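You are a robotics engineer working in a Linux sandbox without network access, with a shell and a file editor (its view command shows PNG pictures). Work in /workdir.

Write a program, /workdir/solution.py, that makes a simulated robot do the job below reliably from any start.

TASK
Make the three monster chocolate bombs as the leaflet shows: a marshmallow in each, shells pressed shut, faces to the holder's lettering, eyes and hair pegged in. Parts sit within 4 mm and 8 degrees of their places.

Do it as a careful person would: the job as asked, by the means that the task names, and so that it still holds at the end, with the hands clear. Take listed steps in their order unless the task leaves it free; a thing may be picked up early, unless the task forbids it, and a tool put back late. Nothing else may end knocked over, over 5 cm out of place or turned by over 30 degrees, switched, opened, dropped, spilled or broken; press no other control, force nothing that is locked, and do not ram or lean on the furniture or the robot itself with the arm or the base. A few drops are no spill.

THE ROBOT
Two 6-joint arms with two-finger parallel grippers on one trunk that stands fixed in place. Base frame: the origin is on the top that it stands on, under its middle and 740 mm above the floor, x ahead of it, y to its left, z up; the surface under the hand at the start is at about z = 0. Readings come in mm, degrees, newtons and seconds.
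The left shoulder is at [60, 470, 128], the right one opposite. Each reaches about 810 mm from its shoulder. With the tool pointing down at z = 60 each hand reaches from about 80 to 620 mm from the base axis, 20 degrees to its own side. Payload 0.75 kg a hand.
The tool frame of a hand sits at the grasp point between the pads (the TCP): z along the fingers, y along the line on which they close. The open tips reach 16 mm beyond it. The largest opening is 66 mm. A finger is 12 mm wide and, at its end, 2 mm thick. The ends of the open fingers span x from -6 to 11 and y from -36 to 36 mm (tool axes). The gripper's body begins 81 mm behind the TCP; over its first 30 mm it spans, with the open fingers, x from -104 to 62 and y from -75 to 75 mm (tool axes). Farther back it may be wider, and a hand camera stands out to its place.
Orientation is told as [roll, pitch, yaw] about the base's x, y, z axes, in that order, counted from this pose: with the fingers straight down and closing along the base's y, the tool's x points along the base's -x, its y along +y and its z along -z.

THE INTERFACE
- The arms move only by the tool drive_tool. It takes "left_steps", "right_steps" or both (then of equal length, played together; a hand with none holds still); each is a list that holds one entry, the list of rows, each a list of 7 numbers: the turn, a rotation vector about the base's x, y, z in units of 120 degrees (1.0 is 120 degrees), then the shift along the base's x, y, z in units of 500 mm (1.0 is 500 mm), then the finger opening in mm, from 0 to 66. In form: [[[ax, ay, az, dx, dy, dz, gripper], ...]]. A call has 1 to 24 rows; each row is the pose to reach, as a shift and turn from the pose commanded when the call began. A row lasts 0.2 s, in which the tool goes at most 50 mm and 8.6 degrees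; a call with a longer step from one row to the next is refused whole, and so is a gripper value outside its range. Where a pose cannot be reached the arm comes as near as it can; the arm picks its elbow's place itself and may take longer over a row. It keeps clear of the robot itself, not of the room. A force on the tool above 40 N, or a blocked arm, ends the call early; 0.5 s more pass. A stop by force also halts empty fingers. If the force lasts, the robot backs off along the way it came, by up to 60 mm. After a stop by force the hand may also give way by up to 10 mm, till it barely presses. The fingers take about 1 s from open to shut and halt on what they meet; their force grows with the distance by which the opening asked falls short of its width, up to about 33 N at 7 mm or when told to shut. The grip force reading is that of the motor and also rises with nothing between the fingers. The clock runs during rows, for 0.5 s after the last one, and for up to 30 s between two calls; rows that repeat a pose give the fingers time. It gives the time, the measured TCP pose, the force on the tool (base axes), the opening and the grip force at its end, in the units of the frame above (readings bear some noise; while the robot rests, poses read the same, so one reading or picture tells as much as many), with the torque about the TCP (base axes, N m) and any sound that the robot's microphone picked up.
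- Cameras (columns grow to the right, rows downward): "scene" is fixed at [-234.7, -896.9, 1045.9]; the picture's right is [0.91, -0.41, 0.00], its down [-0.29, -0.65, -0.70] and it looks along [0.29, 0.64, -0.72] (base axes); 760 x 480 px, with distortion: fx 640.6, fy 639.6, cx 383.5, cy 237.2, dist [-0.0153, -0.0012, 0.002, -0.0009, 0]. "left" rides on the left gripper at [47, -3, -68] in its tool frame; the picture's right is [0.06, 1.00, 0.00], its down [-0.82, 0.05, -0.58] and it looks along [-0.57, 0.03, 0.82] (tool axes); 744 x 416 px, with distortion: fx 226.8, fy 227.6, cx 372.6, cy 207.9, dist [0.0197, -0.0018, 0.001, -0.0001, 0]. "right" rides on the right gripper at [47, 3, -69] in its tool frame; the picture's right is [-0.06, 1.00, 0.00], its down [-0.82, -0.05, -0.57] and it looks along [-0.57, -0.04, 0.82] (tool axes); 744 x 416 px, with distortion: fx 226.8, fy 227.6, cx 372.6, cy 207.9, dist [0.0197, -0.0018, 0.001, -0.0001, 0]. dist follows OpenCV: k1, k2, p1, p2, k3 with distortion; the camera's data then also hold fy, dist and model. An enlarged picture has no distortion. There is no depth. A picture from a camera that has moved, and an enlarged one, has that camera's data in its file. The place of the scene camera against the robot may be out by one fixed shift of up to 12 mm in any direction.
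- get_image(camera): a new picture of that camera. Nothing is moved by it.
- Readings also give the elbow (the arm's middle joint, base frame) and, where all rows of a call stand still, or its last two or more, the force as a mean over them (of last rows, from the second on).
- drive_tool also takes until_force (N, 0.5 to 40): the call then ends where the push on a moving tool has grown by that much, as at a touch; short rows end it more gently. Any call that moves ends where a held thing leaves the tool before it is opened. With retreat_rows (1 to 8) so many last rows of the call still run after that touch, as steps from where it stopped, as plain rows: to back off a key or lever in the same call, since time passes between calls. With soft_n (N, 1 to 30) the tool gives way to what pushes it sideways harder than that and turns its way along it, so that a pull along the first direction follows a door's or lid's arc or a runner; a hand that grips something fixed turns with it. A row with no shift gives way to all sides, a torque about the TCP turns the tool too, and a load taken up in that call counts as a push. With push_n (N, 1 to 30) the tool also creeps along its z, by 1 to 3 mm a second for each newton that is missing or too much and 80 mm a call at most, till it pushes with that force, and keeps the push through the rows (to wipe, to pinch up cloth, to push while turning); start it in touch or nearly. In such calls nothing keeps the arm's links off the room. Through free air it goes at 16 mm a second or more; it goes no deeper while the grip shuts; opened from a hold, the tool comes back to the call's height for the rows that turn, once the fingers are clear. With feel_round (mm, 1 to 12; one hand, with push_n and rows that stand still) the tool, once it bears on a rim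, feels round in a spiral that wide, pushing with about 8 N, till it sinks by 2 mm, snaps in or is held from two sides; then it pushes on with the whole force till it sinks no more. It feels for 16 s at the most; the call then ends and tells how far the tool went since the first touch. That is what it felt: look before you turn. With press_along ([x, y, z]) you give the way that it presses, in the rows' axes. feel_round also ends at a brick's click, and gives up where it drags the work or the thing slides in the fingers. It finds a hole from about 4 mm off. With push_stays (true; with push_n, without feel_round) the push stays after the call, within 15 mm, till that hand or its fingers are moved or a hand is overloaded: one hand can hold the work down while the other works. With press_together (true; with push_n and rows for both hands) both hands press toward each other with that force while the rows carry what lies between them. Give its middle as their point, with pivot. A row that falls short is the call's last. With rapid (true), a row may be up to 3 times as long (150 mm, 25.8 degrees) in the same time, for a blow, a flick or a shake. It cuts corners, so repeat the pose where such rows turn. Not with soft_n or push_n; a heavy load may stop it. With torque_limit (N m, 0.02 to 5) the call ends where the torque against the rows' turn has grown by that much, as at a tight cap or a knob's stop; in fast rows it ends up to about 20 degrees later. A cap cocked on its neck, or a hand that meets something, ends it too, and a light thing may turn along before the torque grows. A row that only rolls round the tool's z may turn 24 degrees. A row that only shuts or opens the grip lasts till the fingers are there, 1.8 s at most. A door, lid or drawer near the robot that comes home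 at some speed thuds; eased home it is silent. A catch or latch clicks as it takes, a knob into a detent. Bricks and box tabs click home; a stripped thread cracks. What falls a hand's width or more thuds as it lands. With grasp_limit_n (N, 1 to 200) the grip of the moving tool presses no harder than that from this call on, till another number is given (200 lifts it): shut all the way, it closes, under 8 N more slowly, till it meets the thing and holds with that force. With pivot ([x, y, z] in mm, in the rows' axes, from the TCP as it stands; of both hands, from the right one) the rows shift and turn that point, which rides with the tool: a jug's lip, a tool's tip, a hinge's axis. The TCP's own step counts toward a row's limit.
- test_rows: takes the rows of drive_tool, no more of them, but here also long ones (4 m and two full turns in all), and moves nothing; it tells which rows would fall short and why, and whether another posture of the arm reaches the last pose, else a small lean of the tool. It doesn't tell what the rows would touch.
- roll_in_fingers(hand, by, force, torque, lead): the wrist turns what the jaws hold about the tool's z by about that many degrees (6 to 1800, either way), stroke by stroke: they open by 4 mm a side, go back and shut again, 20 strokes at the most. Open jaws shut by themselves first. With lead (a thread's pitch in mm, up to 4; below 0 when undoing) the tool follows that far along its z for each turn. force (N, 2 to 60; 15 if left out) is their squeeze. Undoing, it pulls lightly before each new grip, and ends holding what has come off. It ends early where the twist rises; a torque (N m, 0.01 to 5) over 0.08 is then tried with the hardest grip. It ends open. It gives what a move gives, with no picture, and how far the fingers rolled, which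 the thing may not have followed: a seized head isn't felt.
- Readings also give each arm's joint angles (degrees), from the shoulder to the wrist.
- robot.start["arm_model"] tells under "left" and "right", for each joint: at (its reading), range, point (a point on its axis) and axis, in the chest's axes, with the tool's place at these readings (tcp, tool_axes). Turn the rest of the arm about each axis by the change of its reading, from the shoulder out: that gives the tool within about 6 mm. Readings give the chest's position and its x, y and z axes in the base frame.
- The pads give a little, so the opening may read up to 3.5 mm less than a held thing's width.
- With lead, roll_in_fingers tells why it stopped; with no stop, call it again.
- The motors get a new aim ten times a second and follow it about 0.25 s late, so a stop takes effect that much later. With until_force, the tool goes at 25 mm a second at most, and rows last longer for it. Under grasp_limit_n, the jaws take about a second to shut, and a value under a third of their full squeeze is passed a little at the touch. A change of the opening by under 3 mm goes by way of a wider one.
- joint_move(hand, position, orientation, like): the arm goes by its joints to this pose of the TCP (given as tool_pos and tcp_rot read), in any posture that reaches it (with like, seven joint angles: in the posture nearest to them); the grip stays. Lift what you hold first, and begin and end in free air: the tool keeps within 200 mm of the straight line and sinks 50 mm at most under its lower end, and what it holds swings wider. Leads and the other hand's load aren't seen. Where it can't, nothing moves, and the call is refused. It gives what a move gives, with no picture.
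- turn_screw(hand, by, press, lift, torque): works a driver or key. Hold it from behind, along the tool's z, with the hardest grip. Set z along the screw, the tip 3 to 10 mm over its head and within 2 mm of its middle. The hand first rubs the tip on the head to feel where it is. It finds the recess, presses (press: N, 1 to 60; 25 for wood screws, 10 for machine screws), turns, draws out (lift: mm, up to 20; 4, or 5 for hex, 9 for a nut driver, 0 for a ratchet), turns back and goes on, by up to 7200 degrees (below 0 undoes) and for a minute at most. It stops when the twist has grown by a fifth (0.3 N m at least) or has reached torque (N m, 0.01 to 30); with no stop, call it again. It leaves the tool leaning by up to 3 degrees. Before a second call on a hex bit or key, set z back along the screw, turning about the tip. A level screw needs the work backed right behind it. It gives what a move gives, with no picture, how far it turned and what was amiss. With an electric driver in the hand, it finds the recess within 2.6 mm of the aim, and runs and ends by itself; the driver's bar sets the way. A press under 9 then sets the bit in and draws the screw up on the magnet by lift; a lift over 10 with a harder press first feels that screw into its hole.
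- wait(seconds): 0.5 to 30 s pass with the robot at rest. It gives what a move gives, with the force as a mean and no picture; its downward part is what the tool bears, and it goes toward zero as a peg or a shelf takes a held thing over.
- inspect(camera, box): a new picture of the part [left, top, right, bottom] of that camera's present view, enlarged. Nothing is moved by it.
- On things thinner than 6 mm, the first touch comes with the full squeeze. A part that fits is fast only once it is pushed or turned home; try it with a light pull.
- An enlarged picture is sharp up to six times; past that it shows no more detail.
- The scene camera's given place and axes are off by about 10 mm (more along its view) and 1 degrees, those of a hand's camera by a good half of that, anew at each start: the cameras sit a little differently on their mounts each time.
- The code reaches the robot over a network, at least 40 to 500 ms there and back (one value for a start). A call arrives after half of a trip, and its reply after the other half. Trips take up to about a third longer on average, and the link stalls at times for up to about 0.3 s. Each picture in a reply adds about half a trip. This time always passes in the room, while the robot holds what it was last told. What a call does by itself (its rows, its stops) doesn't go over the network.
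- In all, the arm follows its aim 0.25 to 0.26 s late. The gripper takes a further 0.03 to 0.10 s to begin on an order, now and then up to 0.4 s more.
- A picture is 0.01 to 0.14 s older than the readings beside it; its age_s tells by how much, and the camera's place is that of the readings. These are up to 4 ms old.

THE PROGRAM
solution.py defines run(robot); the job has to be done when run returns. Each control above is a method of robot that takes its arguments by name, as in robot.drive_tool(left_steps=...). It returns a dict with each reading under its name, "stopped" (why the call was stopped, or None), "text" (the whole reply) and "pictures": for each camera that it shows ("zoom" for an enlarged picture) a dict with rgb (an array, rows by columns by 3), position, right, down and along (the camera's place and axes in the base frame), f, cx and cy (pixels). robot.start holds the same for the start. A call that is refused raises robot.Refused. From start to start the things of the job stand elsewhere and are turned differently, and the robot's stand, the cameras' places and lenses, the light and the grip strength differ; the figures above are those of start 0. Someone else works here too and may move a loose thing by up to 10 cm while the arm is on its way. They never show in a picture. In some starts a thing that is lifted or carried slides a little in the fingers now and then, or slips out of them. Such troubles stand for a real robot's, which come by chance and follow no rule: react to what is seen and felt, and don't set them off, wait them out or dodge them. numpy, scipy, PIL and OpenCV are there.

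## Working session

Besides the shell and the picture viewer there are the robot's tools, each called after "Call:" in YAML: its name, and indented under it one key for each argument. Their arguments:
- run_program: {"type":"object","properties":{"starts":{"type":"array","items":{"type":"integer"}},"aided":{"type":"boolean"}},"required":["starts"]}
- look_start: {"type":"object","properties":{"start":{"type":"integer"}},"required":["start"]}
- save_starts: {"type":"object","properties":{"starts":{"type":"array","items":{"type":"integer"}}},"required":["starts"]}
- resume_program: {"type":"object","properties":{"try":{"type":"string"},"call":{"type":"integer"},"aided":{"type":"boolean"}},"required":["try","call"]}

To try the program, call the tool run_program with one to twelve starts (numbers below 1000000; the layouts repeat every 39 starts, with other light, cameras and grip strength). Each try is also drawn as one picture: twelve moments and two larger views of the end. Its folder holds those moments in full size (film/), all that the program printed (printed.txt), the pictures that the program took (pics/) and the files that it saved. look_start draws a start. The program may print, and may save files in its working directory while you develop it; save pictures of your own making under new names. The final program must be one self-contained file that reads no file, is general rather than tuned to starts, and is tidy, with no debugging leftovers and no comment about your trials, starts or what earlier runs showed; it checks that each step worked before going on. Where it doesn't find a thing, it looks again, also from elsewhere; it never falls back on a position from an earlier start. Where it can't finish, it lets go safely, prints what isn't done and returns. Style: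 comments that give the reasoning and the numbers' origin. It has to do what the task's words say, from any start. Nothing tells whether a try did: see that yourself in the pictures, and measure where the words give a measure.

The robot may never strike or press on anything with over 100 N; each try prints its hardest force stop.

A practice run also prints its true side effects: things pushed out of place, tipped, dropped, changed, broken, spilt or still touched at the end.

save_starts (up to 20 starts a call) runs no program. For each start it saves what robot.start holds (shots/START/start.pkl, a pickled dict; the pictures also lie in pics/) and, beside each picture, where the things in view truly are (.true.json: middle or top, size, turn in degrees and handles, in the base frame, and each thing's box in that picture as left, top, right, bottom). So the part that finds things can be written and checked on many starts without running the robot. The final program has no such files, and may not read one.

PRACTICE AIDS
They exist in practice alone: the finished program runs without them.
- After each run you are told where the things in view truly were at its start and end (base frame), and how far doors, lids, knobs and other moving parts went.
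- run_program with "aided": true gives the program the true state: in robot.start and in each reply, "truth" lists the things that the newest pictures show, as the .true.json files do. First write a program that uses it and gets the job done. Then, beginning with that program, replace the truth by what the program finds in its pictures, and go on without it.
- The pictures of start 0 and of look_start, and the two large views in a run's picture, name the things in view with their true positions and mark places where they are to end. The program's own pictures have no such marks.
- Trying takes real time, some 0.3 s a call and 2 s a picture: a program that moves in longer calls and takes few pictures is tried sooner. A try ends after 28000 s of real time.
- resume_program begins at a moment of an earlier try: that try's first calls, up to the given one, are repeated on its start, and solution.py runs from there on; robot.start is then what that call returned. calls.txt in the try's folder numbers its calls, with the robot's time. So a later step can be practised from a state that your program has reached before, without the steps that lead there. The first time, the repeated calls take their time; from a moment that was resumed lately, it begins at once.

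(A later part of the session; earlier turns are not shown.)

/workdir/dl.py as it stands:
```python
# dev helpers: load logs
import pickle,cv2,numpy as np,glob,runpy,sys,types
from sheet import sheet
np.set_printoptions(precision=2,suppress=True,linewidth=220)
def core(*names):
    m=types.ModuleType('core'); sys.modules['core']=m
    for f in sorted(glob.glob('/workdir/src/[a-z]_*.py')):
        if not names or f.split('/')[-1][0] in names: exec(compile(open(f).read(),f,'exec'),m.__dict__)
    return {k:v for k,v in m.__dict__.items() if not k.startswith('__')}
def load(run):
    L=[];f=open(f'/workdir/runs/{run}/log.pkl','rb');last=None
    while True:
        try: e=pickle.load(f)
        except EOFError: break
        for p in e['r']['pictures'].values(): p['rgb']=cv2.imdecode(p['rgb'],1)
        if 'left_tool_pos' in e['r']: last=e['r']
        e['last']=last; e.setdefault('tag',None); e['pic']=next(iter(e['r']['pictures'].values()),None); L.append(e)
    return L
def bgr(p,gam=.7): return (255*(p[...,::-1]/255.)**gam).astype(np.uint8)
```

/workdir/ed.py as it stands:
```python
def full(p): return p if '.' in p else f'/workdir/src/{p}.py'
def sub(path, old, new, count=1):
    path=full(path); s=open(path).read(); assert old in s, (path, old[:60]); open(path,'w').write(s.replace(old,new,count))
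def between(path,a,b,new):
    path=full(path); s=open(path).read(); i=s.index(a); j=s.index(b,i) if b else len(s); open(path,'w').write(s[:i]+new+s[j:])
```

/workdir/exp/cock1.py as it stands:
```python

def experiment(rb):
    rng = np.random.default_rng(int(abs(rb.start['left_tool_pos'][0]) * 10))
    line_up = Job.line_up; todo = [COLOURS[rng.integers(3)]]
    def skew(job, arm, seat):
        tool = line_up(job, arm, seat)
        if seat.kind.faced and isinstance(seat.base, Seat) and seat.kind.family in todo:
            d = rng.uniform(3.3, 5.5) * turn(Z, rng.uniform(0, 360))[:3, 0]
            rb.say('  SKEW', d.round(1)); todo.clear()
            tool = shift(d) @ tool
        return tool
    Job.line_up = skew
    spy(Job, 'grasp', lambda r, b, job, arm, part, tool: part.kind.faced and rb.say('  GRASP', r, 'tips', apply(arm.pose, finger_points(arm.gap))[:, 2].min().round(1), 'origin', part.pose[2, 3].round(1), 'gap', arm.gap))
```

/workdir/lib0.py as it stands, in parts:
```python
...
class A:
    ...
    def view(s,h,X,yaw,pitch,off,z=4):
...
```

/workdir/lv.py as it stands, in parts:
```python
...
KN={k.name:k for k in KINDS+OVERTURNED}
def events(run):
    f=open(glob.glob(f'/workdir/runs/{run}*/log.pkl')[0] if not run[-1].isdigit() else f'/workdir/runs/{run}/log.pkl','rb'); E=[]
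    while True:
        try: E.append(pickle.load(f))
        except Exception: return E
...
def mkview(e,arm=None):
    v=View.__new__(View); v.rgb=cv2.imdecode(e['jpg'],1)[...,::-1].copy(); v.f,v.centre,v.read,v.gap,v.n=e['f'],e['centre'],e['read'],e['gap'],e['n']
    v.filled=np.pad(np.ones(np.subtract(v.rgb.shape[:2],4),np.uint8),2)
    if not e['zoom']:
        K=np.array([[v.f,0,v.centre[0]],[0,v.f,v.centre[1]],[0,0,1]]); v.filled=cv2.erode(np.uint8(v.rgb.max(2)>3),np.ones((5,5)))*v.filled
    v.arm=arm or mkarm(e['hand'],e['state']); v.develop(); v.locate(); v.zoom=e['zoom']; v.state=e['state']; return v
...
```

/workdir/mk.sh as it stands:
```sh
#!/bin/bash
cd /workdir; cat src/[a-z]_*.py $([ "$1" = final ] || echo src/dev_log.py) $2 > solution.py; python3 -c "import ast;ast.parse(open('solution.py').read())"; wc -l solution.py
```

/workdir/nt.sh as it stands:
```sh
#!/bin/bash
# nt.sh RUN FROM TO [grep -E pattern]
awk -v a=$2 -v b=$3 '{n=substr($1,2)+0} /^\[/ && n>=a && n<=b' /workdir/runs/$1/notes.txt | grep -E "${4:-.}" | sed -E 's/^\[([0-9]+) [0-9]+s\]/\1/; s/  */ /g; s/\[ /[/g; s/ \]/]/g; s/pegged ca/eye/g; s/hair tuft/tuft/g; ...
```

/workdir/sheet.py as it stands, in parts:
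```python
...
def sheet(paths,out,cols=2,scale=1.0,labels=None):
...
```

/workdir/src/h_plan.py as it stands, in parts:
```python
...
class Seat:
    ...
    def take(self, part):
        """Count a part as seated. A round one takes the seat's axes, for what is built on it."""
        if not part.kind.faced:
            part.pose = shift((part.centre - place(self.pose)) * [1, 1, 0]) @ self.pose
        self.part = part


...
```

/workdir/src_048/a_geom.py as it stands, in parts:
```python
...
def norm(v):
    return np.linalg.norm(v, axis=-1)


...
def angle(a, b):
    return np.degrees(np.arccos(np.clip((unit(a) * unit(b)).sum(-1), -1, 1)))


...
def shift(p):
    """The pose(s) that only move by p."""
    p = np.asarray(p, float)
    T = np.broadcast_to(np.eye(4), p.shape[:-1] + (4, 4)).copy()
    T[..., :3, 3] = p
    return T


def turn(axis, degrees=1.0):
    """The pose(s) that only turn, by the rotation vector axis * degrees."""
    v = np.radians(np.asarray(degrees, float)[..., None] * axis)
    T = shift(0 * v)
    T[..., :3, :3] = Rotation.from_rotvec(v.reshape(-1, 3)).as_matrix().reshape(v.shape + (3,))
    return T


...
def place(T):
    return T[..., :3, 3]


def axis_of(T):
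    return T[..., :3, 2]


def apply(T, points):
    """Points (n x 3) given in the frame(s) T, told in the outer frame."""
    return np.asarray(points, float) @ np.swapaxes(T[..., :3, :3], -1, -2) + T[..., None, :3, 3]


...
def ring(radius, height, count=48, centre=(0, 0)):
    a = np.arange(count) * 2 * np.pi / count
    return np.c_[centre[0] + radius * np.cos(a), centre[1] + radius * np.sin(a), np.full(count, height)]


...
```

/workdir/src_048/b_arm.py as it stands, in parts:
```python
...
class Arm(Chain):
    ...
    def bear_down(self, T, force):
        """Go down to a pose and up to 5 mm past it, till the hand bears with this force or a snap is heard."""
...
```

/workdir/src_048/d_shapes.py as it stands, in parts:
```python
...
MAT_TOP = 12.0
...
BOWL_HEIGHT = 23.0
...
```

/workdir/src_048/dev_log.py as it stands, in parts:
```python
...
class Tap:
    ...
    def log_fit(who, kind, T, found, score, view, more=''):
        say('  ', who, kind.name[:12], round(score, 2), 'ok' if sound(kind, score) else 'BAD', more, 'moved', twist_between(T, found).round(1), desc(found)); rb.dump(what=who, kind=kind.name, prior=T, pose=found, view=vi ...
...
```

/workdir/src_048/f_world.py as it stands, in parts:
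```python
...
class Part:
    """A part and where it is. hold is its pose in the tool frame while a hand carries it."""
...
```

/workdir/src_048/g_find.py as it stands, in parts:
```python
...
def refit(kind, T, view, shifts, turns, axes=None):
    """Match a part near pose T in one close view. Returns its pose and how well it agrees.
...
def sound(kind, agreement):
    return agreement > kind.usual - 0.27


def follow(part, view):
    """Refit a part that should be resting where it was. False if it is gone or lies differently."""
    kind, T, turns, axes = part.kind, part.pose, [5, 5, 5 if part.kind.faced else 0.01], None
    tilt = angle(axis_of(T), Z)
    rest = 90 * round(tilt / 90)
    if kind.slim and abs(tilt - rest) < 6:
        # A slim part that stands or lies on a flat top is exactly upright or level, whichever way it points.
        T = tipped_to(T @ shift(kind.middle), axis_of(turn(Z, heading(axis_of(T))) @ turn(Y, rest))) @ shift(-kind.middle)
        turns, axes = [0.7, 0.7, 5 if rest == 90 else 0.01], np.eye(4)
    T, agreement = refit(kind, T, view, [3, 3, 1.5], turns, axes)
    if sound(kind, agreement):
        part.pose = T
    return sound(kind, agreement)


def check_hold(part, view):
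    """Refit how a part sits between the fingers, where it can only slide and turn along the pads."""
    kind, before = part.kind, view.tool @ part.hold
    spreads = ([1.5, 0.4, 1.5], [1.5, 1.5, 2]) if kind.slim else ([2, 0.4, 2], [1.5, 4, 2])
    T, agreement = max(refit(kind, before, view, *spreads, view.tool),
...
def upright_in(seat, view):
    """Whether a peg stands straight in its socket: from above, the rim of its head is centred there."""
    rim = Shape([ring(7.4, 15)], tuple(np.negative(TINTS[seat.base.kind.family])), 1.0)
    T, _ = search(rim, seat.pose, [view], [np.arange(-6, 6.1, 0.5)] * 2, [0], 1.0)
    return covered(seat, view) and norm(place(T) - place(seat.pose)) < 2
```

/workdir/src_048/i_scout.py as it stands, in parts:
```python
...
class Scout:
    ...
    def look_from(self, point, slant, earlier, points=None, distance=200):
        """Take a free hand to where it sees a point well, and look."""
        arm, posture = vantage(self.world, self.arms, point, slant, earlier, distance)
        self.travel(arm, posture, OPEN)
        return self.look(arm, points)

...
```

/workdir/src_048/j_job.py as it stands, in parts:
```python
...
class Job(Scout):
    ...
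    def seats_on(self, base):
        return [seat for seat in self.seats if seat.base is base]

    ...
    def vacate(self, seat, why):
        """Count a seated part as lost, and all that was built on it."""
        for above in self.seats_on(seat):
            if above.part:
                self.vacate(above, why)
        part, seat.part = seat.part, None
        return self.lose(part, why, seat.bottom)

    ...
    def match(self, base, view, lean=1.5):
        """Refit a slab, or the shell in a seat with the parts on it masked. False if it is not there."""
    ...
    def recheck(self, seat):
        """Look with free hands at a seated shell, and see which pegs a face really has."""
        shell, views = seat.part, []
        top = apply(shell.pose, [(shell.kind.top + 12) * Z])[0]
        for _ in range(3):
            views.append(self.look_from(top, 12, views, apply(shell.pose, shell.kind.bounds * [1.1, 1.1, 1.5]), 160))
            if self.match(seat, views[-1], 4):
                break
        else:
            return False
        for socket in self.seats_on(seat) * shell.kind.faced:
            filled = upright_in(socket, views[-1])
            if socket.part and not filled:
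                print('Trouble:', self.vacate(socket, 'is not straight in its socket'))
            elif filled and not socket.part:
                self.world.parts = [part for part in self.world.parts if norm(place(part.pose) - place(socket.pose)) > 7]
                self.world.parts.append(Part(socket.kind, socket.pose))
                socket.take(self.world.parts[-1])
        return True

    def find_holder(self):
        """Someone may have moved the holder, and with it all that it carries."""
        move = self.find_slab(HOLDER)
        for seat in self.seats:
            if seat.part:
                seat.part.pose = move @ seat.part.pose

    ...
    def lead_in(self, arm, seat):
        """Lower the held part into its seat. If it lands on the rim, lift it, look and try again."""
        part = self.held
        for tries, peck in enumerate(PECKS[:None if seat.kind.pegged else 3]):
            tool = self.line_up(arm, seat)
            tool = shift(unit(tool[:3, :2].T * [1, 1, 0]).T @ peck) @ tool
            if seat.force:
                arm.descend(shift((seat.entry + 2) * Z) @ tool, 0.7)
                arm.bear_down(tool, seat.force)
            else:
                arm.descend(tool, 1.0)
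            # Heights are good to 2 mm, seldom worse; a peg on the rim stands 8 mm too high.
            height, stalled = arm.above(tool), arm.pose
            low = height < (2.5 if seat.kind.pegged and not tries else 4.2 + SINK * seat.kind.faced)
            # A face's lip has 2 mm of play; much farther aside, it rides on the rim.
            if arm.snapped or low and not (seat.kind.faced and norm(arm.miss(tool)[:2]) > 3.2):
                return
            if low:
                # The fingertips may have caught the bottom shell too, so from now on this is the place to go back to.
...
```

```bash
cd /workdir && python3 t103.py 048_start164:1 048_start170:1 048_start169:0; W=190 ./nt.sh 048_start164 296 332 "bear|follow|hold|TEXT|GRASP|truth|base|SKEW|descend" | head -24;  W=190 ./nt.sh 048_start170 296 345 "bear|follow|hold|TEXT|GRASP|truth|base|SKEW|descend" | head -34
```

```text
048_start164
  1
  226 marshmallo c[243. -33.] b[242 -32] rel[ 0 -1] y171
  322 orange fac c[243. -33.] b[242 -33] rel[-2 -1] y167
  337 orange fac c[243. -33.] b[243 -34] rel[-2 -2] y166
  352 orange fac c[243. -33.] b[242 -33] rel[-2 -2] y165
  469 eye [ c[243. -33.] b[242 -33] rel[-2 -2] y164
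  493 eye [ c[243. -33.] b[242 -33] rel[-2 -2] y165
  598 hair tuft c[243. -33.] b[242 -34] rel[-2 -1] y164
  642 STRAIGHTEN c[243. -33.] b[241 -34] rel[-2 -1] y161
048_start170
  1
  222 marshmallo c[290.   8.] b[289   7] rel[0 0] y-169
  322 orange fac c[290.   8.] b[289   8] rel[-1  0] y-170
  331 orange fac c[290.   8.] b[290   8] rel[-2  1] y-171
  347 purple fac c[290.   8.] b[290  10] rel[-2  0] y-171
  409 eye [ c[290.   8.] b[290  10] rel[-2  1] y-171
  460 eye [ c[290.   8.] b[289   9] rel[-2  1] y-172
  486 eye [ c[290.   8.] b[289   8] rel[-3  1] y-171
  536 hair tuft c[290.   8.] b[289   8] rel[-2  1] y-171
  591 hair tuft c[290.   8.] b[288   8] rel[-2  1] y-174
  615 hair tuft c[290.   8.] b[288   8] rel[-2  1] y-173
  640 STRAIGHTEN c[290.   9.] b[289   8] rel[-3  1] y-173
048_start169
  0
  200 marshmallo c[238.9 102.9] b[240 102] rel[-1 -1] y-153
  273 green face c[238.9 102.9] b[240 102] rel[-2 -2] y-151
  284 orange fac c[238.9 102.9] b[239 103] rel[-1 -2] y-151
  392 eye [ c[238.9 102.9] b[239 102] rel[-1 -1] y-151
  440 eye [ c[238.9 102.9] b[239 101] rel[-2 -1] y-149
  669 hair tuft c[238.9 102.9] b[239 101] rel[-2 -1] y-150
299 truth gB[157 -32 38] t0 y-3; mm[157 -33 45] t0 y178;
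299 follow gF 0.75 ok moved [-0.3 1.2 -1.2 -0.2 0.1 0.4] [152.6 -33.3 48.9] tilt 0.3@58 yaw -90
301 truth
301 follow oF 0.8 ok moved [0.5 -1 0.3 -0.7 -0 -0.1] [113.4 306.2 11] tilt 19.4@-179 yaw 40
304 descend 3 miss [-0.1 0.7 -0.9] rot 0.1 F [0 -1 2]
305 GRASP True tips 2.9 origin 11 gap 53.7
309 truth oB[242 -32 38] t0 y171; mm[242 -33 45] t0 y-120;
309 hold oF 0.63 ok gap 53.7 moved [0.1 -0.4 0.2 0.4 2.2 -0.9] [202.3 -49.8 86] tilt 2.0@-3 yaw -91
309 base oB 0.79 ok moved [-0.3 -0.5 1.7 0 -0.1 0] [238 -34.6 28] tilt 0.1@-177 yaw -90
309 follow mm 0.97 ok moved [-0 0 0.7 -0.3 -0.2 0] [237.4 -35.3 37.6] tilt 0.3@121 yaw -90
309 SKEW [-3.7 -3.7 0]
313 descend 4 miss [0.2 -0.2 -0] rot 0.5 F [1 -4 -0]
318 bear 6 miss [-1.2 -0.2 -2] gap 53.8 0>0.7/3 0>2.1/6 0>2.1/5 3>1.8/9 0>0.2/3 
322 truth oB[242 -33 38] t0 y167; mm[240 -34 45] t0 y-126;
322 follow oF 0.52 ok moved [-0.7 -1 1.8 -3.1 3.5 2.8] [237.2 -35.5 52.7] tilt 4.6@44 yaw -87
324 truth oB[242 -33 38] t0 y167; mm[240 -34 45] t0 y-126;
324 follow oF 0.53 ok moved [1.2 0.5 0 0.7 -3.2 -0.1] [238.4 -35 52.8] tilt 2.5@87 yaw -87
329 descend 5 miss [0.3 -0.8 1.1] rot 0.3 F [-1 6 2]
298 truth oF[211 391 29] t0 y-38;
298 follow oF 0.87 ok moved [0.4 -0.4 -0.2 -1.3 -0.3 -0.1] [210.1 393.8 17.2] tilt 1.3@95 yaw -128
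303 descend 5 miss [0.9 -0.2 0.1] rot 0.3 F [0 0 0]
304 GRASP True tips 11.7 origin 17.2 gap 54.2
307 truth oB[289 7 38] t0 y-169; mm[289 7 45] t0 y-109; oF[295 -30 96] t2 y-90;
307 hold oF 0.78 ok gap 54.2 moved [0.4 -0.9 -0.7 -0.3 -0.1 -0.2] [297.8 -26.7 84] tilt 1.0@142 yaw -180
307 base oB 0.83 ok moved [0.3 0 1.3 0 0 -0] [291.5 10 27.6] tilt 0.0@-74 yaw -180
307 follow mm 1 ok moved [-0.4 0.1 0.1 -0 -0.1 0] [290.8 10.3 36.7] tilt 0.1@167 yaw -180
307 SKEW [-3.5 0.3 0]
312 descend 5 miss [0.4 0.3 -2.7] rot 0.5 F [0 -1 -1]
318 bear 6 miss [0.3 -1.2 -2.4] gap 54.2 0>0.5/-1 3>-0.7/-0 6>-1.1/0 9>-1.5/4 9>2.4/9 0>0.0/1 
322 truth oB[289 8 38] t0 y-170; mm[288 8 45] t0 y-110; oF[288 8 64] t8 y-91;
322 follow oF 0.8 ok moved [-2.4 2.7 2.4 4.6 5.4 -0.5] [289.1 12.7 53] tilt 7.1@-41 yaw -180
324 truth oB[289 8 38] t0 y-170; mm[288 8 45] t0 y-110; oF[288 8 64] t8 y-91;
324 follow oF 0.83 ok moved [-0.9 0.1 -1.2 0.4 1.7 -0.2] [288.2 12.8 51.8] tilt 8.7@-36 yaw -180
327 descend 3 miss [-0.2 -0.2 -0.4] rot 0.1 F [0 0 1]
328 GRASP True tips 51 origin 51.8 gap 53.7
331 truth oB[290 8 38] t0 y-171; mm[288 9 45] t0 y-111;
331 hold oF 0.74 ok gap 53.7 moved [0.9 -1 0.3 0.1 -0 -0.1] [316.1 -19.4 85.9] tilt 0.5@145 yaw -179
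331 base oB 0.77 ok moved [-0.5 1.9 0.8 -0 -0.1 -0] [291.1 11.9 27.1] tilt 0.1@172 yaw -180
331 follow mm 1 ok moved [-0.8 0.2 -0.5 -0.1 0.1 -0] [289.4 12.5 35.7] tilt 0.2@50 yaw -180
338 descend 7 miss [-0.2 -0.1 2] rot 0.4 F [-0 -0 -0]
343 TEXT ['heard: snap']
343 bear 6 miss [1.1 -0.8 1.3] gap 53.4 0>2.8/0 3>3.7/-0 6>0.1/1 6>-0.4/2 9>-1.0/4 SNAP
```

```bash
cd /workdir && cat > t105.py <<'E'
from lv import *
out=[]
for d in sorted(sum([glob.glob(f'runs/{p}*') for p in sys.argv[1:]],[])):
    E=events(d[5:]); V={e['n']:e for e in E if e['what']=='view'}
    for e in E:
        if e['what']=='hold' and 'face' in e['kind']:
            m=[x for x in E if x.get('view')==e['view'] and x['what']=='follow' and 'marsh' in x['kind']]
            b=[x for x in E if x.get('view')==e['view'] and x['what']=='base']
            if not m or m[0]['score']<.58: continue
            c=apply(m[0]['pose'],[10*Z])[0]-apply(b[0]['pose'],[9*Z])[0]; c0=apply(m[0]['prior'],[10*Z])[0]-apply(b[0]['pose'],[9*Z])[0]
            out.append((norm(c[:2]),norm(c0[:2]),norm((c-c0)[:2]),c[2]-10))
a=np.array(out); print(len(a)); print(np.percentile(a,[50,75,90,97,100],axis=0).round(2)); print(a[a[:,0]>1.9].round(1))
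E
python3 t105.py 040 043 046 048; W=200 ./nt.sh 048_start167 600 665 "bear|follow|hold|TEXT|truth|base|cover|upright|TROUB|PLAN|DO|->" | cut -c1-200
```

```text
125
[[0.83 0.9  0.25 0.69]
 [1.17 1.13 0.37 1.22]
 [1.48 1.47 0.57 1.8 ]
 [1.74 1.69 0.82 2.2 ]
 [1.95 1.88 1.42 2.78]]
[[2.  1.9 0.1 0.4]]
601 truth tuft[357 -340 24] t0 y115;
601 follow tuft 0.67 ok moved [0.5 -0.1 -1 -0 0 0] [365.3 -340 11.4] tilt 0.0@28 yaw -27
610 truth mm[384 83 45] t0 y66; eye[384 74 78] t0 y-115; tuft[310 87 117] t1 y20; pB[383 83 38] t0 y20; eye[390 91 78] t0 y-26;
610 hold tuft 0.58 ok gap 13.7 moved [0.2 -0.1 0.1 0.5 0.2 -0.1] [313 87.1 105.9] tilt 1.7@-97 yaw -122
610 base pF 0.66 ok moved [0.3 0.2 -1.6 -0.3 -1.1 -0.5] [386.6 84.4 48.4] tilt 1.1@166 yaw -19
616 bear 6 miss [-1.9 -1.7 -9.1] gap 13.7 0>2.7/4 3>3.9/7 0>0.4/2 
616 DO lifts_bomb
618 truth mm[384 83 45] t0 y66; eye[384 73 78] t0 y-115; tuft[372 91 96] t3 y18; pB[384 83 38] t0 y20; eye[390 90 78] t0 y-26;
621 truth mm[384 83 45] t0 y66; eye[384 73 78] t0 y-115; tuft[312 87 114] t1 y19; pB[384 83 38] t0 y20; eye[390 90 78] t0 y-26;
621 hold tuft 0.65 ok gap 13.7 moved [-0 0 -0 0.3 -0 -0.1] [315.3 87.2 101.6] tilt 0.8@-177 yaw -123
621 base pF 0.7 ok moved [0.6 -0.4 -1.8 -0.1 -0.7 -0] [387.2 84 48.2] tilt 0.7@171 yaw -19
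630 bear 6 miss [-0 0.1 -0.2] gap 13.7 0>0.1/1 0>3.3/1 3>0.2/2 3>0.2/4 6>-0.0/9 0>0.3/2 
634 truth mm[384 83 45] t0 y66; eye[385 73 78] t0 y-115; tuft[371 88 81] t0 y15; pB[384 83 38] t0 y20; eye[391 90 78] t0 y-25;
634 covered tuft True
634 DO find_slab
641 DO straighten
641 DO recheck
644 truth gB[325 -78 38] t0 y-42; eye[326 -88 78] t0 y-93; mm[327 -79 45] t0 y-147; eye[333 -71 78] t0 y-60; tuft[313 -74 81] t0 y110;
644 base gF 0.82 ok moved [0.8 -0.6 -0.8 -1.8 -0.7 0.5] [330.7 -79.1 49.1] tilt 2.0@111 yaw -21
644 covered eye True
644 covered eye True
644 covered tuft True
644 upright tuft False
644 TROUBLE the tuft is not straight in its socket
646 truth gB[325 -78 38] t0 y-42; eye[326 -88 78] t0 y-93; mm[327 -79 45] t0 y-147; eye[333 -71 78] t0 y-60; tuft[313 -74 81] t0 y110;
649 truth gB[325 -78 38] t0 y-42; eye[326 -88 78] t0 y-93; mm[327 -79 45] t0 y-147; eye[333 -71 78] t0 y-60; tuft[313 -74 81] t0 y110;
652 truth gB[325 -78 38] t0 y-42; eye[326 -88 78] t0 y-93; mm[327 -79 45] t0 y-147; eye[333 -71 78] t0 y-60; tuft[313 -74 81] t0 y110;
652 -> tuft [318.3 -74.9 84.2] tilt 179.8@148 yaw -179
652 DO straighten
652 DO recheck
654 truth tuft[342 7 81] t0 y-161; oB[355 3 38] t0 y8; eye[356 -8 78] t0 y83; mm[354 2 45] t0 y-54; eye[362 10 78] t0 y-159;
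654 base oF 0.86 ok moved [0.7 -0 -1.6 -0.7 0.2 1.8] [358.5 2.5 49.1] tilt 0.8@75 yaw -19
654 covered eye True
654 covered eye True
654 covered tuft True
654 DO straighten
654 DO recheck
659 truth mm[384 83 45] t0 y66; eye[385 73 78] t0 y-115; tuft[371 88 81] t0 y15; pB[384 83 38] t0 y20; eye[391 90 78] t0 y-25;
659 base pF 0.89 ok moved [0.1 -0.9 -1.1 -0.2 -0.5 1] [387 82.7 48.9] tilt 0.5@162 yaw -18
659 covered eye True
659 covered eye True
659 covered tuft True
659 PLAN tuft [318 -75 84] tilt 180 cost 11.1 left lean 52 via [416.8 350.3 19.4] tilt 90.0@45 yaw 45 3.0s
661 truth gB[325 -78 38] t0 y-42; eye[326 -88 78] t0 y-93; mm[327 -79 45] t0 y-147; eye[333 -71 78] t0 y-60; tuft[313 -74 81] t0 y110;
661 follow tuft 0.5 ok moved [0.5 -0.5 -2.9 0 -0.2 0] [318.8 -75.5 92.6] tilt 179.8@2 yaw -179
```

```bash
cd /workdir && python3 - <<'E'
from ed import sub
sub('h_plan','''            allowed = 3.4 if part is self.part else min(1 + 0.35 * self.tries, 3.4)
''','''            allowed = min(1 + 0.35 * self.tries + 0.8 * (part is self.part), 3.4)
''')
E
W=200 ./nt.sh 048_start171 622 700 "bear|follow|hold|TEXT|truth|base|cover|upright|TROUB|PLAN|DO|->" | cut -c1-200 | head -50; python3 - <<'E'
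from lv import *
ims=[]
for run,ns in (('048_start167',[644,646,649]),('048_start171',[633,643])):
    for e in events(run):
        if e['what']=='view' and e['n'] in ns: ims.append(bgr(mkview(e).rgb,.7))
sheet(ims,'v/s1.png',3,.7)
E
```

```text
623 truth eye[287 -67 78] t0 y-88; pB[291 -76 38] t0 y-130; mm[292 -76 45] t0 y-43; eye[287 -86 78] t0 y-78;
623 covered eye True
623 PLAN tuft [154 -27 24] tilt 0 cost 0 left lean 0 to goal [303.3 93.4 70.2] tilt 0.2@-76 yaw -179 3.1s
626 truth tuft[156 -29 24] t0 y29;
626 follow tuft 0.68 ok moved [0.3 -0.7 -0.5 -0 0 -0] [154.2 -27.9 11.8] tilt 0.0@27 yaw -2
633 truth gB[292 93 38] t0 y-119; mm[292 92 45] t0 y111; eye[286 104 80] t9 y-142; eye[286 85 82] t9 y-61; tuft[323 93 114] t0 y115;
633 hold tuft 0.72 ok gap 13.3 moved [0.2 0 0.1 0.1 -0.3 0] [321.9 92.8 103.3] tilt 0.2@-70 yaw 84
633 base gF 0.48 BAD moved [1.1 -1.9 3.2 -3.1 -2.2 -2.5] [291.2 91.4 53.2] tilt 3.8@125 yaw 179
633 TROUBLE the place for the tuft is not as it was
633 DO put_back
641 DO settle_doubt
641 DO recheck
643 truth gB[292 93 38] t0 y-119; mm[292 92 45] t0 y111; eye[286 104 80] t9 y-142; eye[286 85 82] t9 y-61;
643 base gF 0.57 ok moved [0.6 -0.5 0.7 -0.7 -0.3 -2] [290.7 92.8 50.8] tilt 0.7@112 yaw 179
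643 covered eye True
643 upright eye False
643 TROUBLE the eye is not straight in its socket
643 covered eye True
643 upright eye False
643 TROUBLE the eye is not straight in its socket
643 covered tuft False
643 upright tuft False
645 truth gB[292 93 38] t0 y-119; mm[292 92 45] t0 y111; eye[286 104 80] t9 y-142; eye[286 85 82] t9 y-61;
648 truth gB[292 93 38] t0 y-119; mm[292 92 45] t0 y111; eye[286 104 80] t9 y-142; eye[286 85 82] t9 y-61;
651 truth gB[292 93 38] t0 y-119; mm[292 92 45] t0 y111; eye[286 104 80] t9 y-142; eye[286 85 82] t9 y-61;
663 truth
665 truth
667 truth tuft[156 -29 24] t0 y29;
667 -> tuft [153.6 -28.9 23.4] tilt 0.2@-135 yaw 12
669 truth eye[287 -67 78] t0 y-88;
671 truth eye[287 -67 78] t0 y-88;
673 truth eye[287 -67 78] t0 y-88; eye[287 -86 78] t0 y-78;
675 truth eye[287 -67 78] t0 y-88; eye[287 -86 78] t0 y-78;
677 truth
679 truth
681 truth gB[292 93 38] t0 y-119; mm[292 92 45] t0 y111; eye[286 104 80] t9 y-142; eye[286 85 82] t9 y-61;
683 truth gB[292 93 38] t0 y-119; mm[292 92 45] t0 y111; eye[286 104 80] t9 y-142; eye[286 85 82] t9 y-61;
683 -> eye [285.1 84.8 82.1] tilt 9.1@138 yaw 152
691 truth
693 truth
695 truth
697 truth
699 truth
```

View /workdir/v/s1.png

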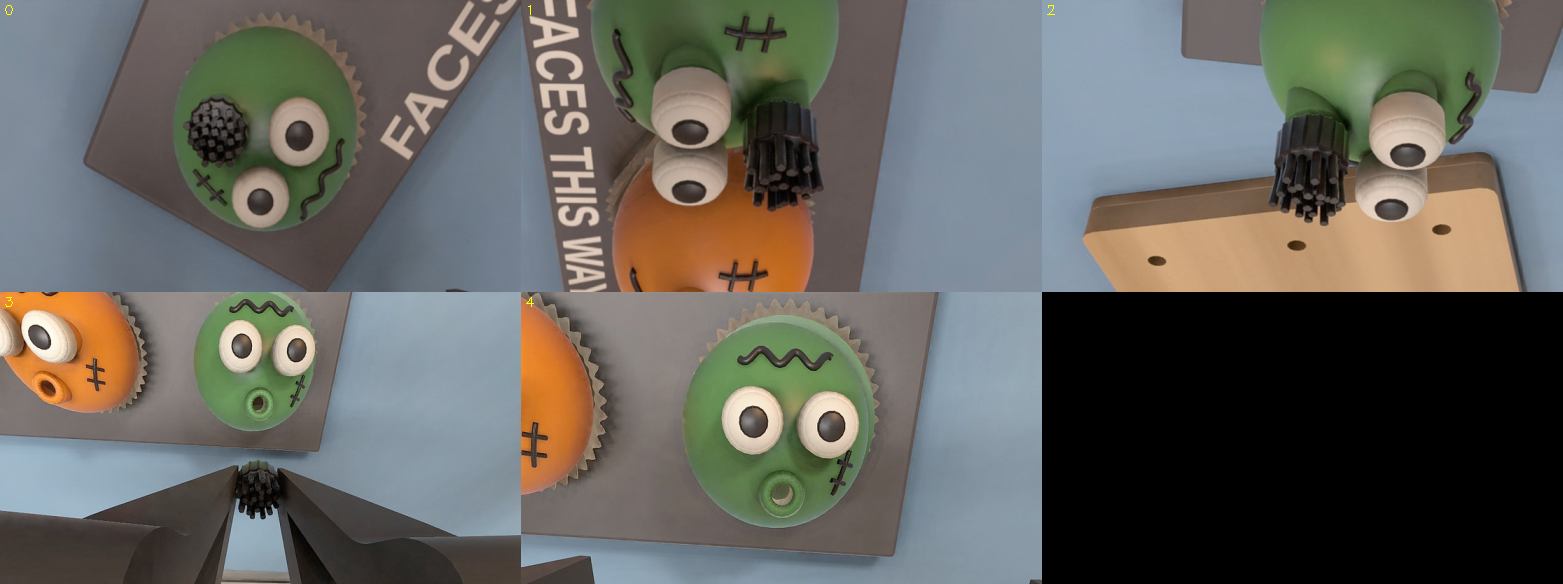

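```bash
cd /workdir && W=170 ./nt.sh 048_start171 262 322 "bear|follow|hold|TEXT|truth|base|TROUB|PLAN|DO|->" | cut -c1-170 | head -24; echo; W=170 ./nt.sh 048_start171 700 887 "bear|TEXT|base|TROUB|PLAN|DO|->" | cut -c1-150 | head -44;  W=170 ./nt.sh 048_start164 322 356 "bear|follow|TEXT|TROUB|PLAN|DO|->" | cut -c1-170
```

```text
263 truth gB[291 93 38] t0 y-121; mm[291 93 45] t0 y110;
263 hold gF 0.74 ok gap 53.9 moved [0.3 -0.4 -0.4 0.2 0.3 -0.2] [319.2 78.8 83.4] tilt 0.8@-63 yaw 179
263 base gB 0.93 ok moved [0.2 0.3 0.7 0 0 -0] [289.6 93.3 27] tilt 0.0@-9 yaw 179
263 follow mm 0.99 ok moved [0.1 0 0.3 0.1 -0.2 0] [289.8 93.2 36.3] tilt 0.2@-156 yaw 179
271 bear 6 miss [-0.6 0.7 -4.2] gap 53.9 0>2.0/5 0>3.9/8 0>0.1/4 
275 truth gB[290 94 38] t0 y-120; mm[290 93 45] t0 y110;
275 follow gF 0.53 ok moved [-1 -0.1 0.5 -2.6 -0.3 1.3] [288.7 93.2 50.6] tilt 2.6@97 yaw -179
277 truth gB[290 94 38] t0 y-120; mm[290 93 45] t0 y110;
277 follow gF 0.55 ok moved [0.2 -0.3 0.2 0.3 -0.1 -0.4] [288.9 92.9 50.8] tilt 2.4@99 yaw -180
285 bear 12 miss [-0.3 0.5 -1.7] gap 3.6 0>2.0/6 3>1.6/10 6>1.5/11 9>1.5/13 0>0.2/7 
288 truth gB[290 94 38] t0 y-120; mm[290 94 45] t0 y110;
288 follow gF 0.64 ok moved [-0.1 0.8 0.1 -0.1 0.3 -0.6] [288.8 93.7 50.8] tilt 2.5@92 yaw 180
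300 bear 17 miss [-0.2 -0.6 -1.8] gap 3.5 0>1.8/5 0>1.8/5 3>1.4/8 6>1.6/8 9>1.4/11 12>1.2/16 15>1.2/16 18>1.2/18 0>0.6/5 
303 truth gB[290 95 38] t0 y-120; mm[290 94 45] t0 y111;
303 follow gF 0.62 ok moved [-0.4 0.5 -0.4 -0.1 -0.1 -0.3] [288.4 94.2 50.4] tilt 2.6@93 yaw 179
317 bear 22 miss [-0.4 0.5 -0.7] gap 3.6 0>1.2/6 3>1.2/8 6>0.8/12 9>0.8/13 12>0.4/15 15>0.3/17 18>0.3/19 21>0.2/21 24>-0.0/24 0>0.7/6 
318 PLAN oF [107 105 16] tilt 1 cost 1.4 left lean 1 to goal [288.4 7.4 49.8] tilt 0.1@-178 yaw 180 0.5s
320 truth
320 follow oF 0.89 ok moved [-0.6 0.5 0.5 1.1 -0.4 0.4] [106.1 105 4.7] tilt 0.5@-39 yaw -151

707 PLAN tuft [154 -29 23] tilt 0 cost 0 left lean 0 to goal [303.8 92.8 71.2] tilt 0.7@112 yaw 179 3.8s
718 base gF 0.57 ok moved [2.1 -2 4.3 -1.6 -0.6 2.7] [292.8 90.8 54.3] tilt 1.7@112 yaw -178
726 bear 6 miss [-2.2 0.7 -5] gap 13.5 0>1.0/2 0>3.5/6 3>3.6/8 0>-1.1/2 
726 DO lifts_bomb
731 base gF 0.86 ok moved [-2.7 1.2 -0.3 0.2 0.6 -5.4] [290.1 92 49.8] tilt 0.7@-21 yaw 176
734 base gF 0.76 ok moved [0 0.6 -0.3 0.5 -0.1 0] [290.2 92.6 49.7] tilt 0.5@-99 yaw 176
740 TEXT ['heard: snap']
741 bear 6 miss [-1.5 1.2 -8.4] gap 13.4 0>2.5/7 0>0.1/5 SNAP
745 TROUBLE the tuft did not stay in its socket
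746 DO settle_doubt
746 DO recheck
748 base gF 0.89 ok moved [-0.2 -0.3 -1.1 0.4 -0.3 -0.1] [290 92.3 49] tilt 0.5@-124 yaw 176
764 -> tuft [367 81.8 20.2] tilt 90.2@179 yaw 86
764 PLAN tuft [367 82 20] tilt 90 cost 8.9 left lean 0 via [427 344.7 19.3] tilt 90.0@90 yaw 90 4.9s
780 PLAN tuft [426 356 18] tilt 91 cost 4.9 left lean 53 to goal [303.1 91.3 69.4] tilt 0.5@-124 yaw 176 3.1s
790 base gF 0.7 ok moved [-0.1 -0.4 -1.4 0.5 1 -0] [289.9 91.9 48.6] tilt 1.2@-25 yaw 176
797 bear 6 miss [0.5 0.5 -0.2] gap 13.8 0>2.7/1 3>-2.5/1 3>0.2/6 3>0.0/8 0>0.1/5 
801 PLAN tuft [470 -310 12] tilt 0 cost 0.3 right lean 0 to goal [301.4 6.3 68] tilt 0.4@-36 yaw 179 1.6s
811 base oF 0.75 ok moved [0.1 0.6 -1.3 0.1 -0.4 -0.8] [288.2 7.3 49.2] tilt 0.4@-166 yaw 178
826 bear 6 miss [-0.3 0.7 0.5] gap 13.1 0>0.5/-1 0>-0.3/1 0>0.1/0 3>-1.7/1 3>-0.1/4 6>-0.0/1 9>-0.2/3 12>-0.2/9 0>0.3/2 
830 PLAN tuft [452 -112 24] tilt 0 cost 0.1 right lean 7 to goal [301.8 -76.6 69] tilt 0.5@3 yaw 179 0.3s
843 base pF 0.82 ok moved [-0.1 -0.1 -1 0.3 0.3 -0.4] [288.3 -76.5 48.4] tilt 0.4@-40 yaw 179
853 bear 6 miss [0.3 0.7 -0.7] gap 13.4 0>-0.1/2 0>0.3/2 0>0.7/3 0>0.6/4 3>0.6/7 0>0.1/4 
857 DO find_slab
865 DO straighten
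865 DO recheck
868 base gF 0.9 ok moved [-0.4 -0.3 -1.2 -0.3 0.3 0.1] [289.5 91.5 48.8] tilt 0.4@41 yaw 176
870 base gF 0.88 ok moved [-0.2 0.4 -0.7 -0.4 0.1 0.1] [289.3 91.8 49.3] tilt 0.4@72 yaw 176
877 DO recheck
879 base gF 0.85 ok moved [0.8 -0.2 -1.3 -0 1.1 0.1] [290 92.5 48.7] tilt 1.1@1 yaw 179
879 DO straighten
879 DO recheck
881 base oF 0.77 ok moved [-0.7 -0.1 -1.7 0.6 1.3 -0.8] [287.5 7 48.9] tilt 1.4@-27 yaw 177
881 DO straighten
881 DO recheck
885 base pF 0.89 ok moved [-0.1 0 -0.6 0.1 -0 0] [288.3 -76.7 48.8] tilt 0.1@-117 yaw 179
322 follow oF 0.52 ok moved [-0.7 -1 1.8 -3.1 3.5 2.8] [237.2 -35.5 52.7] tilt 4.6@44 yaw -87
324 follow oF 0.53 ok moved [1.2 0.5 0 0.7 -3.2 -0.1] [238.4 -35 52.8] tilt 2.5@87 yaw -87
334 bear 12 miss [-0 0 -1.4] gap 0.7 0>2.1/5 3>1.5/6 6>1.3/8 9>1.1/13 0>0.2/4 
337 follow oF 0.59 ok moved [0.9 -1.4 1.1 -0.4 -0.4 0.5] [239.3 -36.5 53.8] tilt 2.8@95 yaw -87
349 bear 17 miss [1.7 -0.8 0.7] gap 0.7 0>0.8/7 0>0.7/4 3>0.6/7 6>0.3/8 9>0.2/11 12>-0.3/14 15>-0.0/17 18>-0.2/19 0>-0.3/4 
352 follow oF 0.79 ok moved [-1.3 1.4 -4.2 2.4 1.3 0.5] [238 -35.1 49.6] tilt 1.1@26 yaw -86
```

```bash
cd /workdir && ./mk.sh >/dev/null; cat > t106.py <<'E'
from lv import *
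import time
for d in sorted(sum([glob.glob(f'runs/{p}*') for p in sys.argv[1:]],[])):
    E=events(d[5:]); V={e['n']:e for e in E if e['what']=='view'}; out=[]
    for e in E:
        if e['what']=='follow' and e['kind'].endswith('face shell') and e['prior'][2,3]>45:
            v=mkview(V[e['view']]); k=KN[e['kind']]; T=e['prior']
            tr=[t['tilt'] for t in V[e['view']]['truth'] or [] if t['name']==e['kind']]
            T0,s0=refit(k,T,v,[3,3,1.5],[5,5,5])
            rs=[refit(k,T0@shift(24*Z)@turn(9*turn(Z,a)[:3,0])@shift(-22*Z),v,[3,3,1.5],[5,5,5]) for a in range(0,360,60)]
            T1,s1=max(rs,key=lambda r:r[1])
            t=lambda T:angle(axis_of(T),Z)
            out.append(f"{e['view']}:{s0:.2f}/{t(T0):.0f}>{s1:.2f}/{t(T1):.0f}"+(f"(t{tr[0]})" if tr else '')+('*' if s1>s0+.04 else ''))
    print(d[5:],*out,flush=True)
E
python3 t106.py 046_start153 046_start157 047_start153 047_start16[123] 048
```

```text
046_start153 282:0.47/6>0.48/14 291:0.69/13>0.68/12 299:0.45/5>0.74/11* 306:0.57/11>0.59/10 313:0.39/5>0.61/11* 320:0.57/11>0.55/9 327:0.41/7>0.56/10* 334:0.65/10>0.54/13 341:0.32/3>0.56/10* 349:0.67/13>0.67/13 391:0.67/11>0.63/9 1035:0.73/1>0.75/3 1060:0.71/1>0.71/1 1062:0.77/1>0.78/1
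046_start157 260:0.53/4>0.72/9* 262:0.52/10>0.54/12(t11) 269:0.67/11>0.67/12(t11) 276:0.40/4>0.65/9(t8)* 283:0.64/7>0.66/6 290:0.65/2>0.65/3 292:0.61/2>0.64/3 337:0.75/1>0.68/3 339:0.76/1>0.72/2 366:0.69/1>0.60/4 368:0.67/1>0.66/1
047_start153 300:0.68/9>0.67/10 302:0.70/9>0.69/9 327:0.76/2>0.76/2 331:0.66/3>0.68/2 353:0.72/1>0.72/1 355:0.68/1>0.67/2 384:0.48/4>0.73/12* 386:0.47/2>0.47/2 413:0.71/10>0.67/12 432:0.70/1>0.71/3 434:0.77/1>0.74/2 465:0.44/6>0.72/12* 472:0.80/12>0.80/12 491:0.76/1>0.76/1 493:0.77/1>0.77/1 511:0.47/6>0.78/14* 518:0.70/14>0.70/14 542:0.76/1>0.76/1 544:0.77/1>0.78/1
047_start161 272:0.55/8>0.60/9* 274:0.65/11>0.66/11 295:0.72/3>0.72/3 316:0.46/5>0.78/11* 321:0.78/11>0.80/11 341:0.77/1>0.75/1 366:0.49/5>0.75/12* 375:0.73/11>0.75/12 392:0.71/1>0.70/1
047_start162 259:0.66/8>0.81/11* 261:0.82/10>0.81/10 279:0.81/1>0.79/1 304:0.37/3>0.42/15* 309:0.73/20>0.71/21 330:0.77/0>0.80/0 355:0.77/0>0.76/0 357:0.77/0>0.78/1 398:0.78/2>0.79/1 417:0.69/7>0.87/10* 419:0.84/10>0.81/9 437:0.85/1>0.81/1 439:0.82/1>0.82/1
047_start163 266:0.60/6>0.61/8(t7) 268:0.59/8>0.62/8(t7) 319:0.83/10>0.77/9 365:0.70/1>0.72/1(t0) 367:0.81/2>0.82/2(t0) 385:0.66/6>0.79/10(t11)* 387:0.77/9>0.77/9(t11) 408:0.79/0>0.64/2(t0) 428:0.77/1>0.68/1 430:0.84/1>0.83/1 449:0.34/5>0.54/12* 456:0.72/18>0.70/18 475:0.67/2>0.84/0* 498:0.64/4>0.79/6* 500:0.83/7>0.83/7 520:0.74/1>0.75/1
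048_start163 287:0.44/4>0.71/10(t12)* 289:0.82/11>0.73/13(t12) 307:0.77/1>0.63/2(t0) 327:0.79/1>0.76/1 329:0.81/1>0.73/1 359:0.84/1>0.80/1 361:0.80/1>0.74/3
048_start164 299:0.76/0>0.70/1 322:0.52/5>0.77/13* 324:0.50/3>0.60/14* 337:0.64/2>0.83/11* 352:0.78/1>0.79/1 379:0.70/0>0.71/0 381:0.71/1>0.72/1
048_start165 260:0.82/1>0.83/1 262:0.82/1>0.80/2 293:0.81/0>0.81/0 295:0.83/1>0.83/1 322:0.77/1>0.76/1 324:0.76/1>0.76/1
048_start166 344:0.78/1>0.70/3(t0) 346:0.79/1>0.80/1(t0) 376:0.81/1>0.79/1 378:0.79/1>0.81/1 406:0.51/4>0.81/13* 408:0.51/3>0.68/12* 415:0.78/14>0.80/14 435:0.76/1>0.75/1 437:0.77/1>0.77/1
048_start167 281:0.80/1>0.80/1(t0) 283:0.79/0>0.79/0(t0) 312:0.79/1>0.79/1 314:0.73/1>0.71/1 342:0.44/6>0.71/12* 367:0.70/12>0.70/12 387:0.70/1>0.70/1 389:0.81/1>0.78/1
048_start168 320:0.73/1>0.75/2 322:0.74/1>0.74/1 350:0.73/3>0.73/3 352:0.71/2>0.71/2 384:0.70/2>0.71/2 386:0.79/1>0.79/1
048_start169 273:0.80/2>0.80/1 275:0.76/2>0.75/2 304:0.80/1>0.75/2 306:0.79/1>0.75/2 333:0.81/1>0.82/1 335:0.82/1>0.84/1
048_start170 281:0.85/1>0.85/1(t0) 283:0.80/0>0.80/0(t0) 322:0.79/7>0.83/9(t8) 324:0.82/9>0.86/9(t8)* 347:0.73/1>0.83/1(t0)* 374:0.75/2>0.76/2(t0) 376:0.72/1>0.71/2
048_start171 275:0.55/3>0.75/12* 277:0.55/2>0.74/12* 288:0.65/2>0.72/11* 303:0.61/3>0.73/11* 343:0.83/1>0.81/1 368:0.80/0>0.80/0 370:0.80/1>0.81/1
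048_start192 287:0.48/8>0.62/17* 295:0.73/19>0.72/18 312:0.72/2>0.72/2 335:0.71/1>0.72/1 360:0.70/1>0.70/1 362:0.70/1>0.67/2
```

```bash
cd /workdir && cat > p3.py <<'E'
from ed import sub, between
sub('g_find','''    T, agreement = refit(kind, T, view, [3, 3, 1.5], turns, axes)
    if sound(kind, agreement):
        part.pose = T
''','''    T, agreement = refit(kind, T, view, [3, 3, 1.5], turns, axes)
    if kind.faced and not part.shut and T[2, 3] > MAT_TOP + BOWL_HEIGHT:
        # A face cocked on its bottom shell leans by some 10 degrees, yet its icing is about where it should be.
        for start in T @ shift(24 * Z) @ turn(ring(9, 0, 6)) @ shift(-22 * Z):
            cocked, better = refit(kind, start, view, [3, 3, 1.5], turns)
            if better > agreement + 0.03:
                T, agreement = cocked, better
    if sound(kind, agreement):
        part.pose = T
''')
between('j_job','''        shell, views = seat.part, []
        top =''','''    def find_holder(''','''        shell, views, seen = seat.part, [], 0
        top, doubtful = apply(shell.pose, [(shell.kind.top + 12) * Z])[0], self.seats_on(seat) * shell.kind.faced
        # It takes two views to overrule what is believed of a socket.
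        while len(views) < 3 and (not seen or doubtful and seen < 2):
            views.append(self.look_from(top, 12, views, apply(shell.pose, shell.kind.bounds * [1.1, 1.1, 1.5]), 160))
            if self.match(seat, views[-1], 4):
                seen += 1
                doubtful = [socket for socket in doubtful if upright_in(socket, views[-1]) != bool(socket.part)]
        for socket in doubtful if seen else []:
            if socket.part:
                print('Trouble:', self.vacate(socket, 'is not straight in its socket'))
            else:
                self.world.parts = [part for part in self.world.parts if norm(place(part.pose) - place(socket.pose)) > 7]
                self.world.parts.append(Part(socket.kind, socket.pose))
                socket.take(self.world.parts[-1])
        return seen > 0

''')
sub('j_job','''                arm.bear_down(tool, seat.force)
            else:''','''                arm.bear_down(tool, seat.force)
                arm.snapped &= seat.kind.faced
            else:''')
E
python3 p3.py; sed -n 1,111p src/a_geom.py | grep -n -A12 "def turn\|def ring"; python3 - <<'E'
from ed import sub
sub('dev_log',"""        if 'check_hold' not in names: log_fit(""","""        if 'follow' in names and kind.faced and getattr(rb, 'followed', 0) == view.n:
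            if r[1] > rb.best + 0.03: rb.best = r[1]; log_fit('cocked', kind, T, *r, view)
            return
        if 'follow' in names and kind.faced: rb.followed = view.n; rb.best = r[1]
        if 'check_hold' not in names: log_fit(""")
E
./mk.sh; python3 - <<'E'
from lv import *
E=events('048_start171'); V={e['n']:e for e in E if e['what']=='view'}
for e in E:
    if e['what']=='follow' and e['view'] in (275,303,343):
        p=Part(KN[e['kind']],e['prior']); print(follow(p,mkview(V[e['view']])),angle(axis_of(p.pose),Z),place(p.pose))
E
```

```text
46:def turn(axis, degrees=1.0):
47-    """The pose(s) that only turn, by the rotation vector axis * degrees."""
48-    v = np.radians(np.asarray(degrees, float)[..., None] * axis)
49-    T = shift(0 * v)
50-    T[..., :3, :3] = Rotation.from_rotvec(v.reshape(-1, 3)).as_matrix().reshape(v.shape + (3,))
51-    return T
52-
53-
54-def inverse(T):
55-    return np.linalg.inv(T)
56-
57-
58-def place(T):
--
105:def ring(radius, height, count=48, centre=(0, 0)):
106-    a = np.arange(count) * 2 * np.pi / count
107-    return np.c_[centre[0] + radius * np.cos(a), centre[1] + radius * np.sin(a), np.full(count, height)]
108-
109-
110-def grid(*axes):
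111-    return np.stack(np.meshgrid(*axes, indexing='ij'), -1).reshape(-1, len(axes)).astype(float)
2376 solution.py
True 11.592888919866898 [290.63  90.45  51.68]
True 11.454697751169347 [290.21  91.63  51.89]
True 0.9548146166418241 [287.95   7.97  48.78]
```

```bash
cd /workdir && ./mk.sh dev exp/cock1.py && python3 -c "import solution" && rm -rf src_049 && cp -r src src_049
```

```text
2389 solution.py
```

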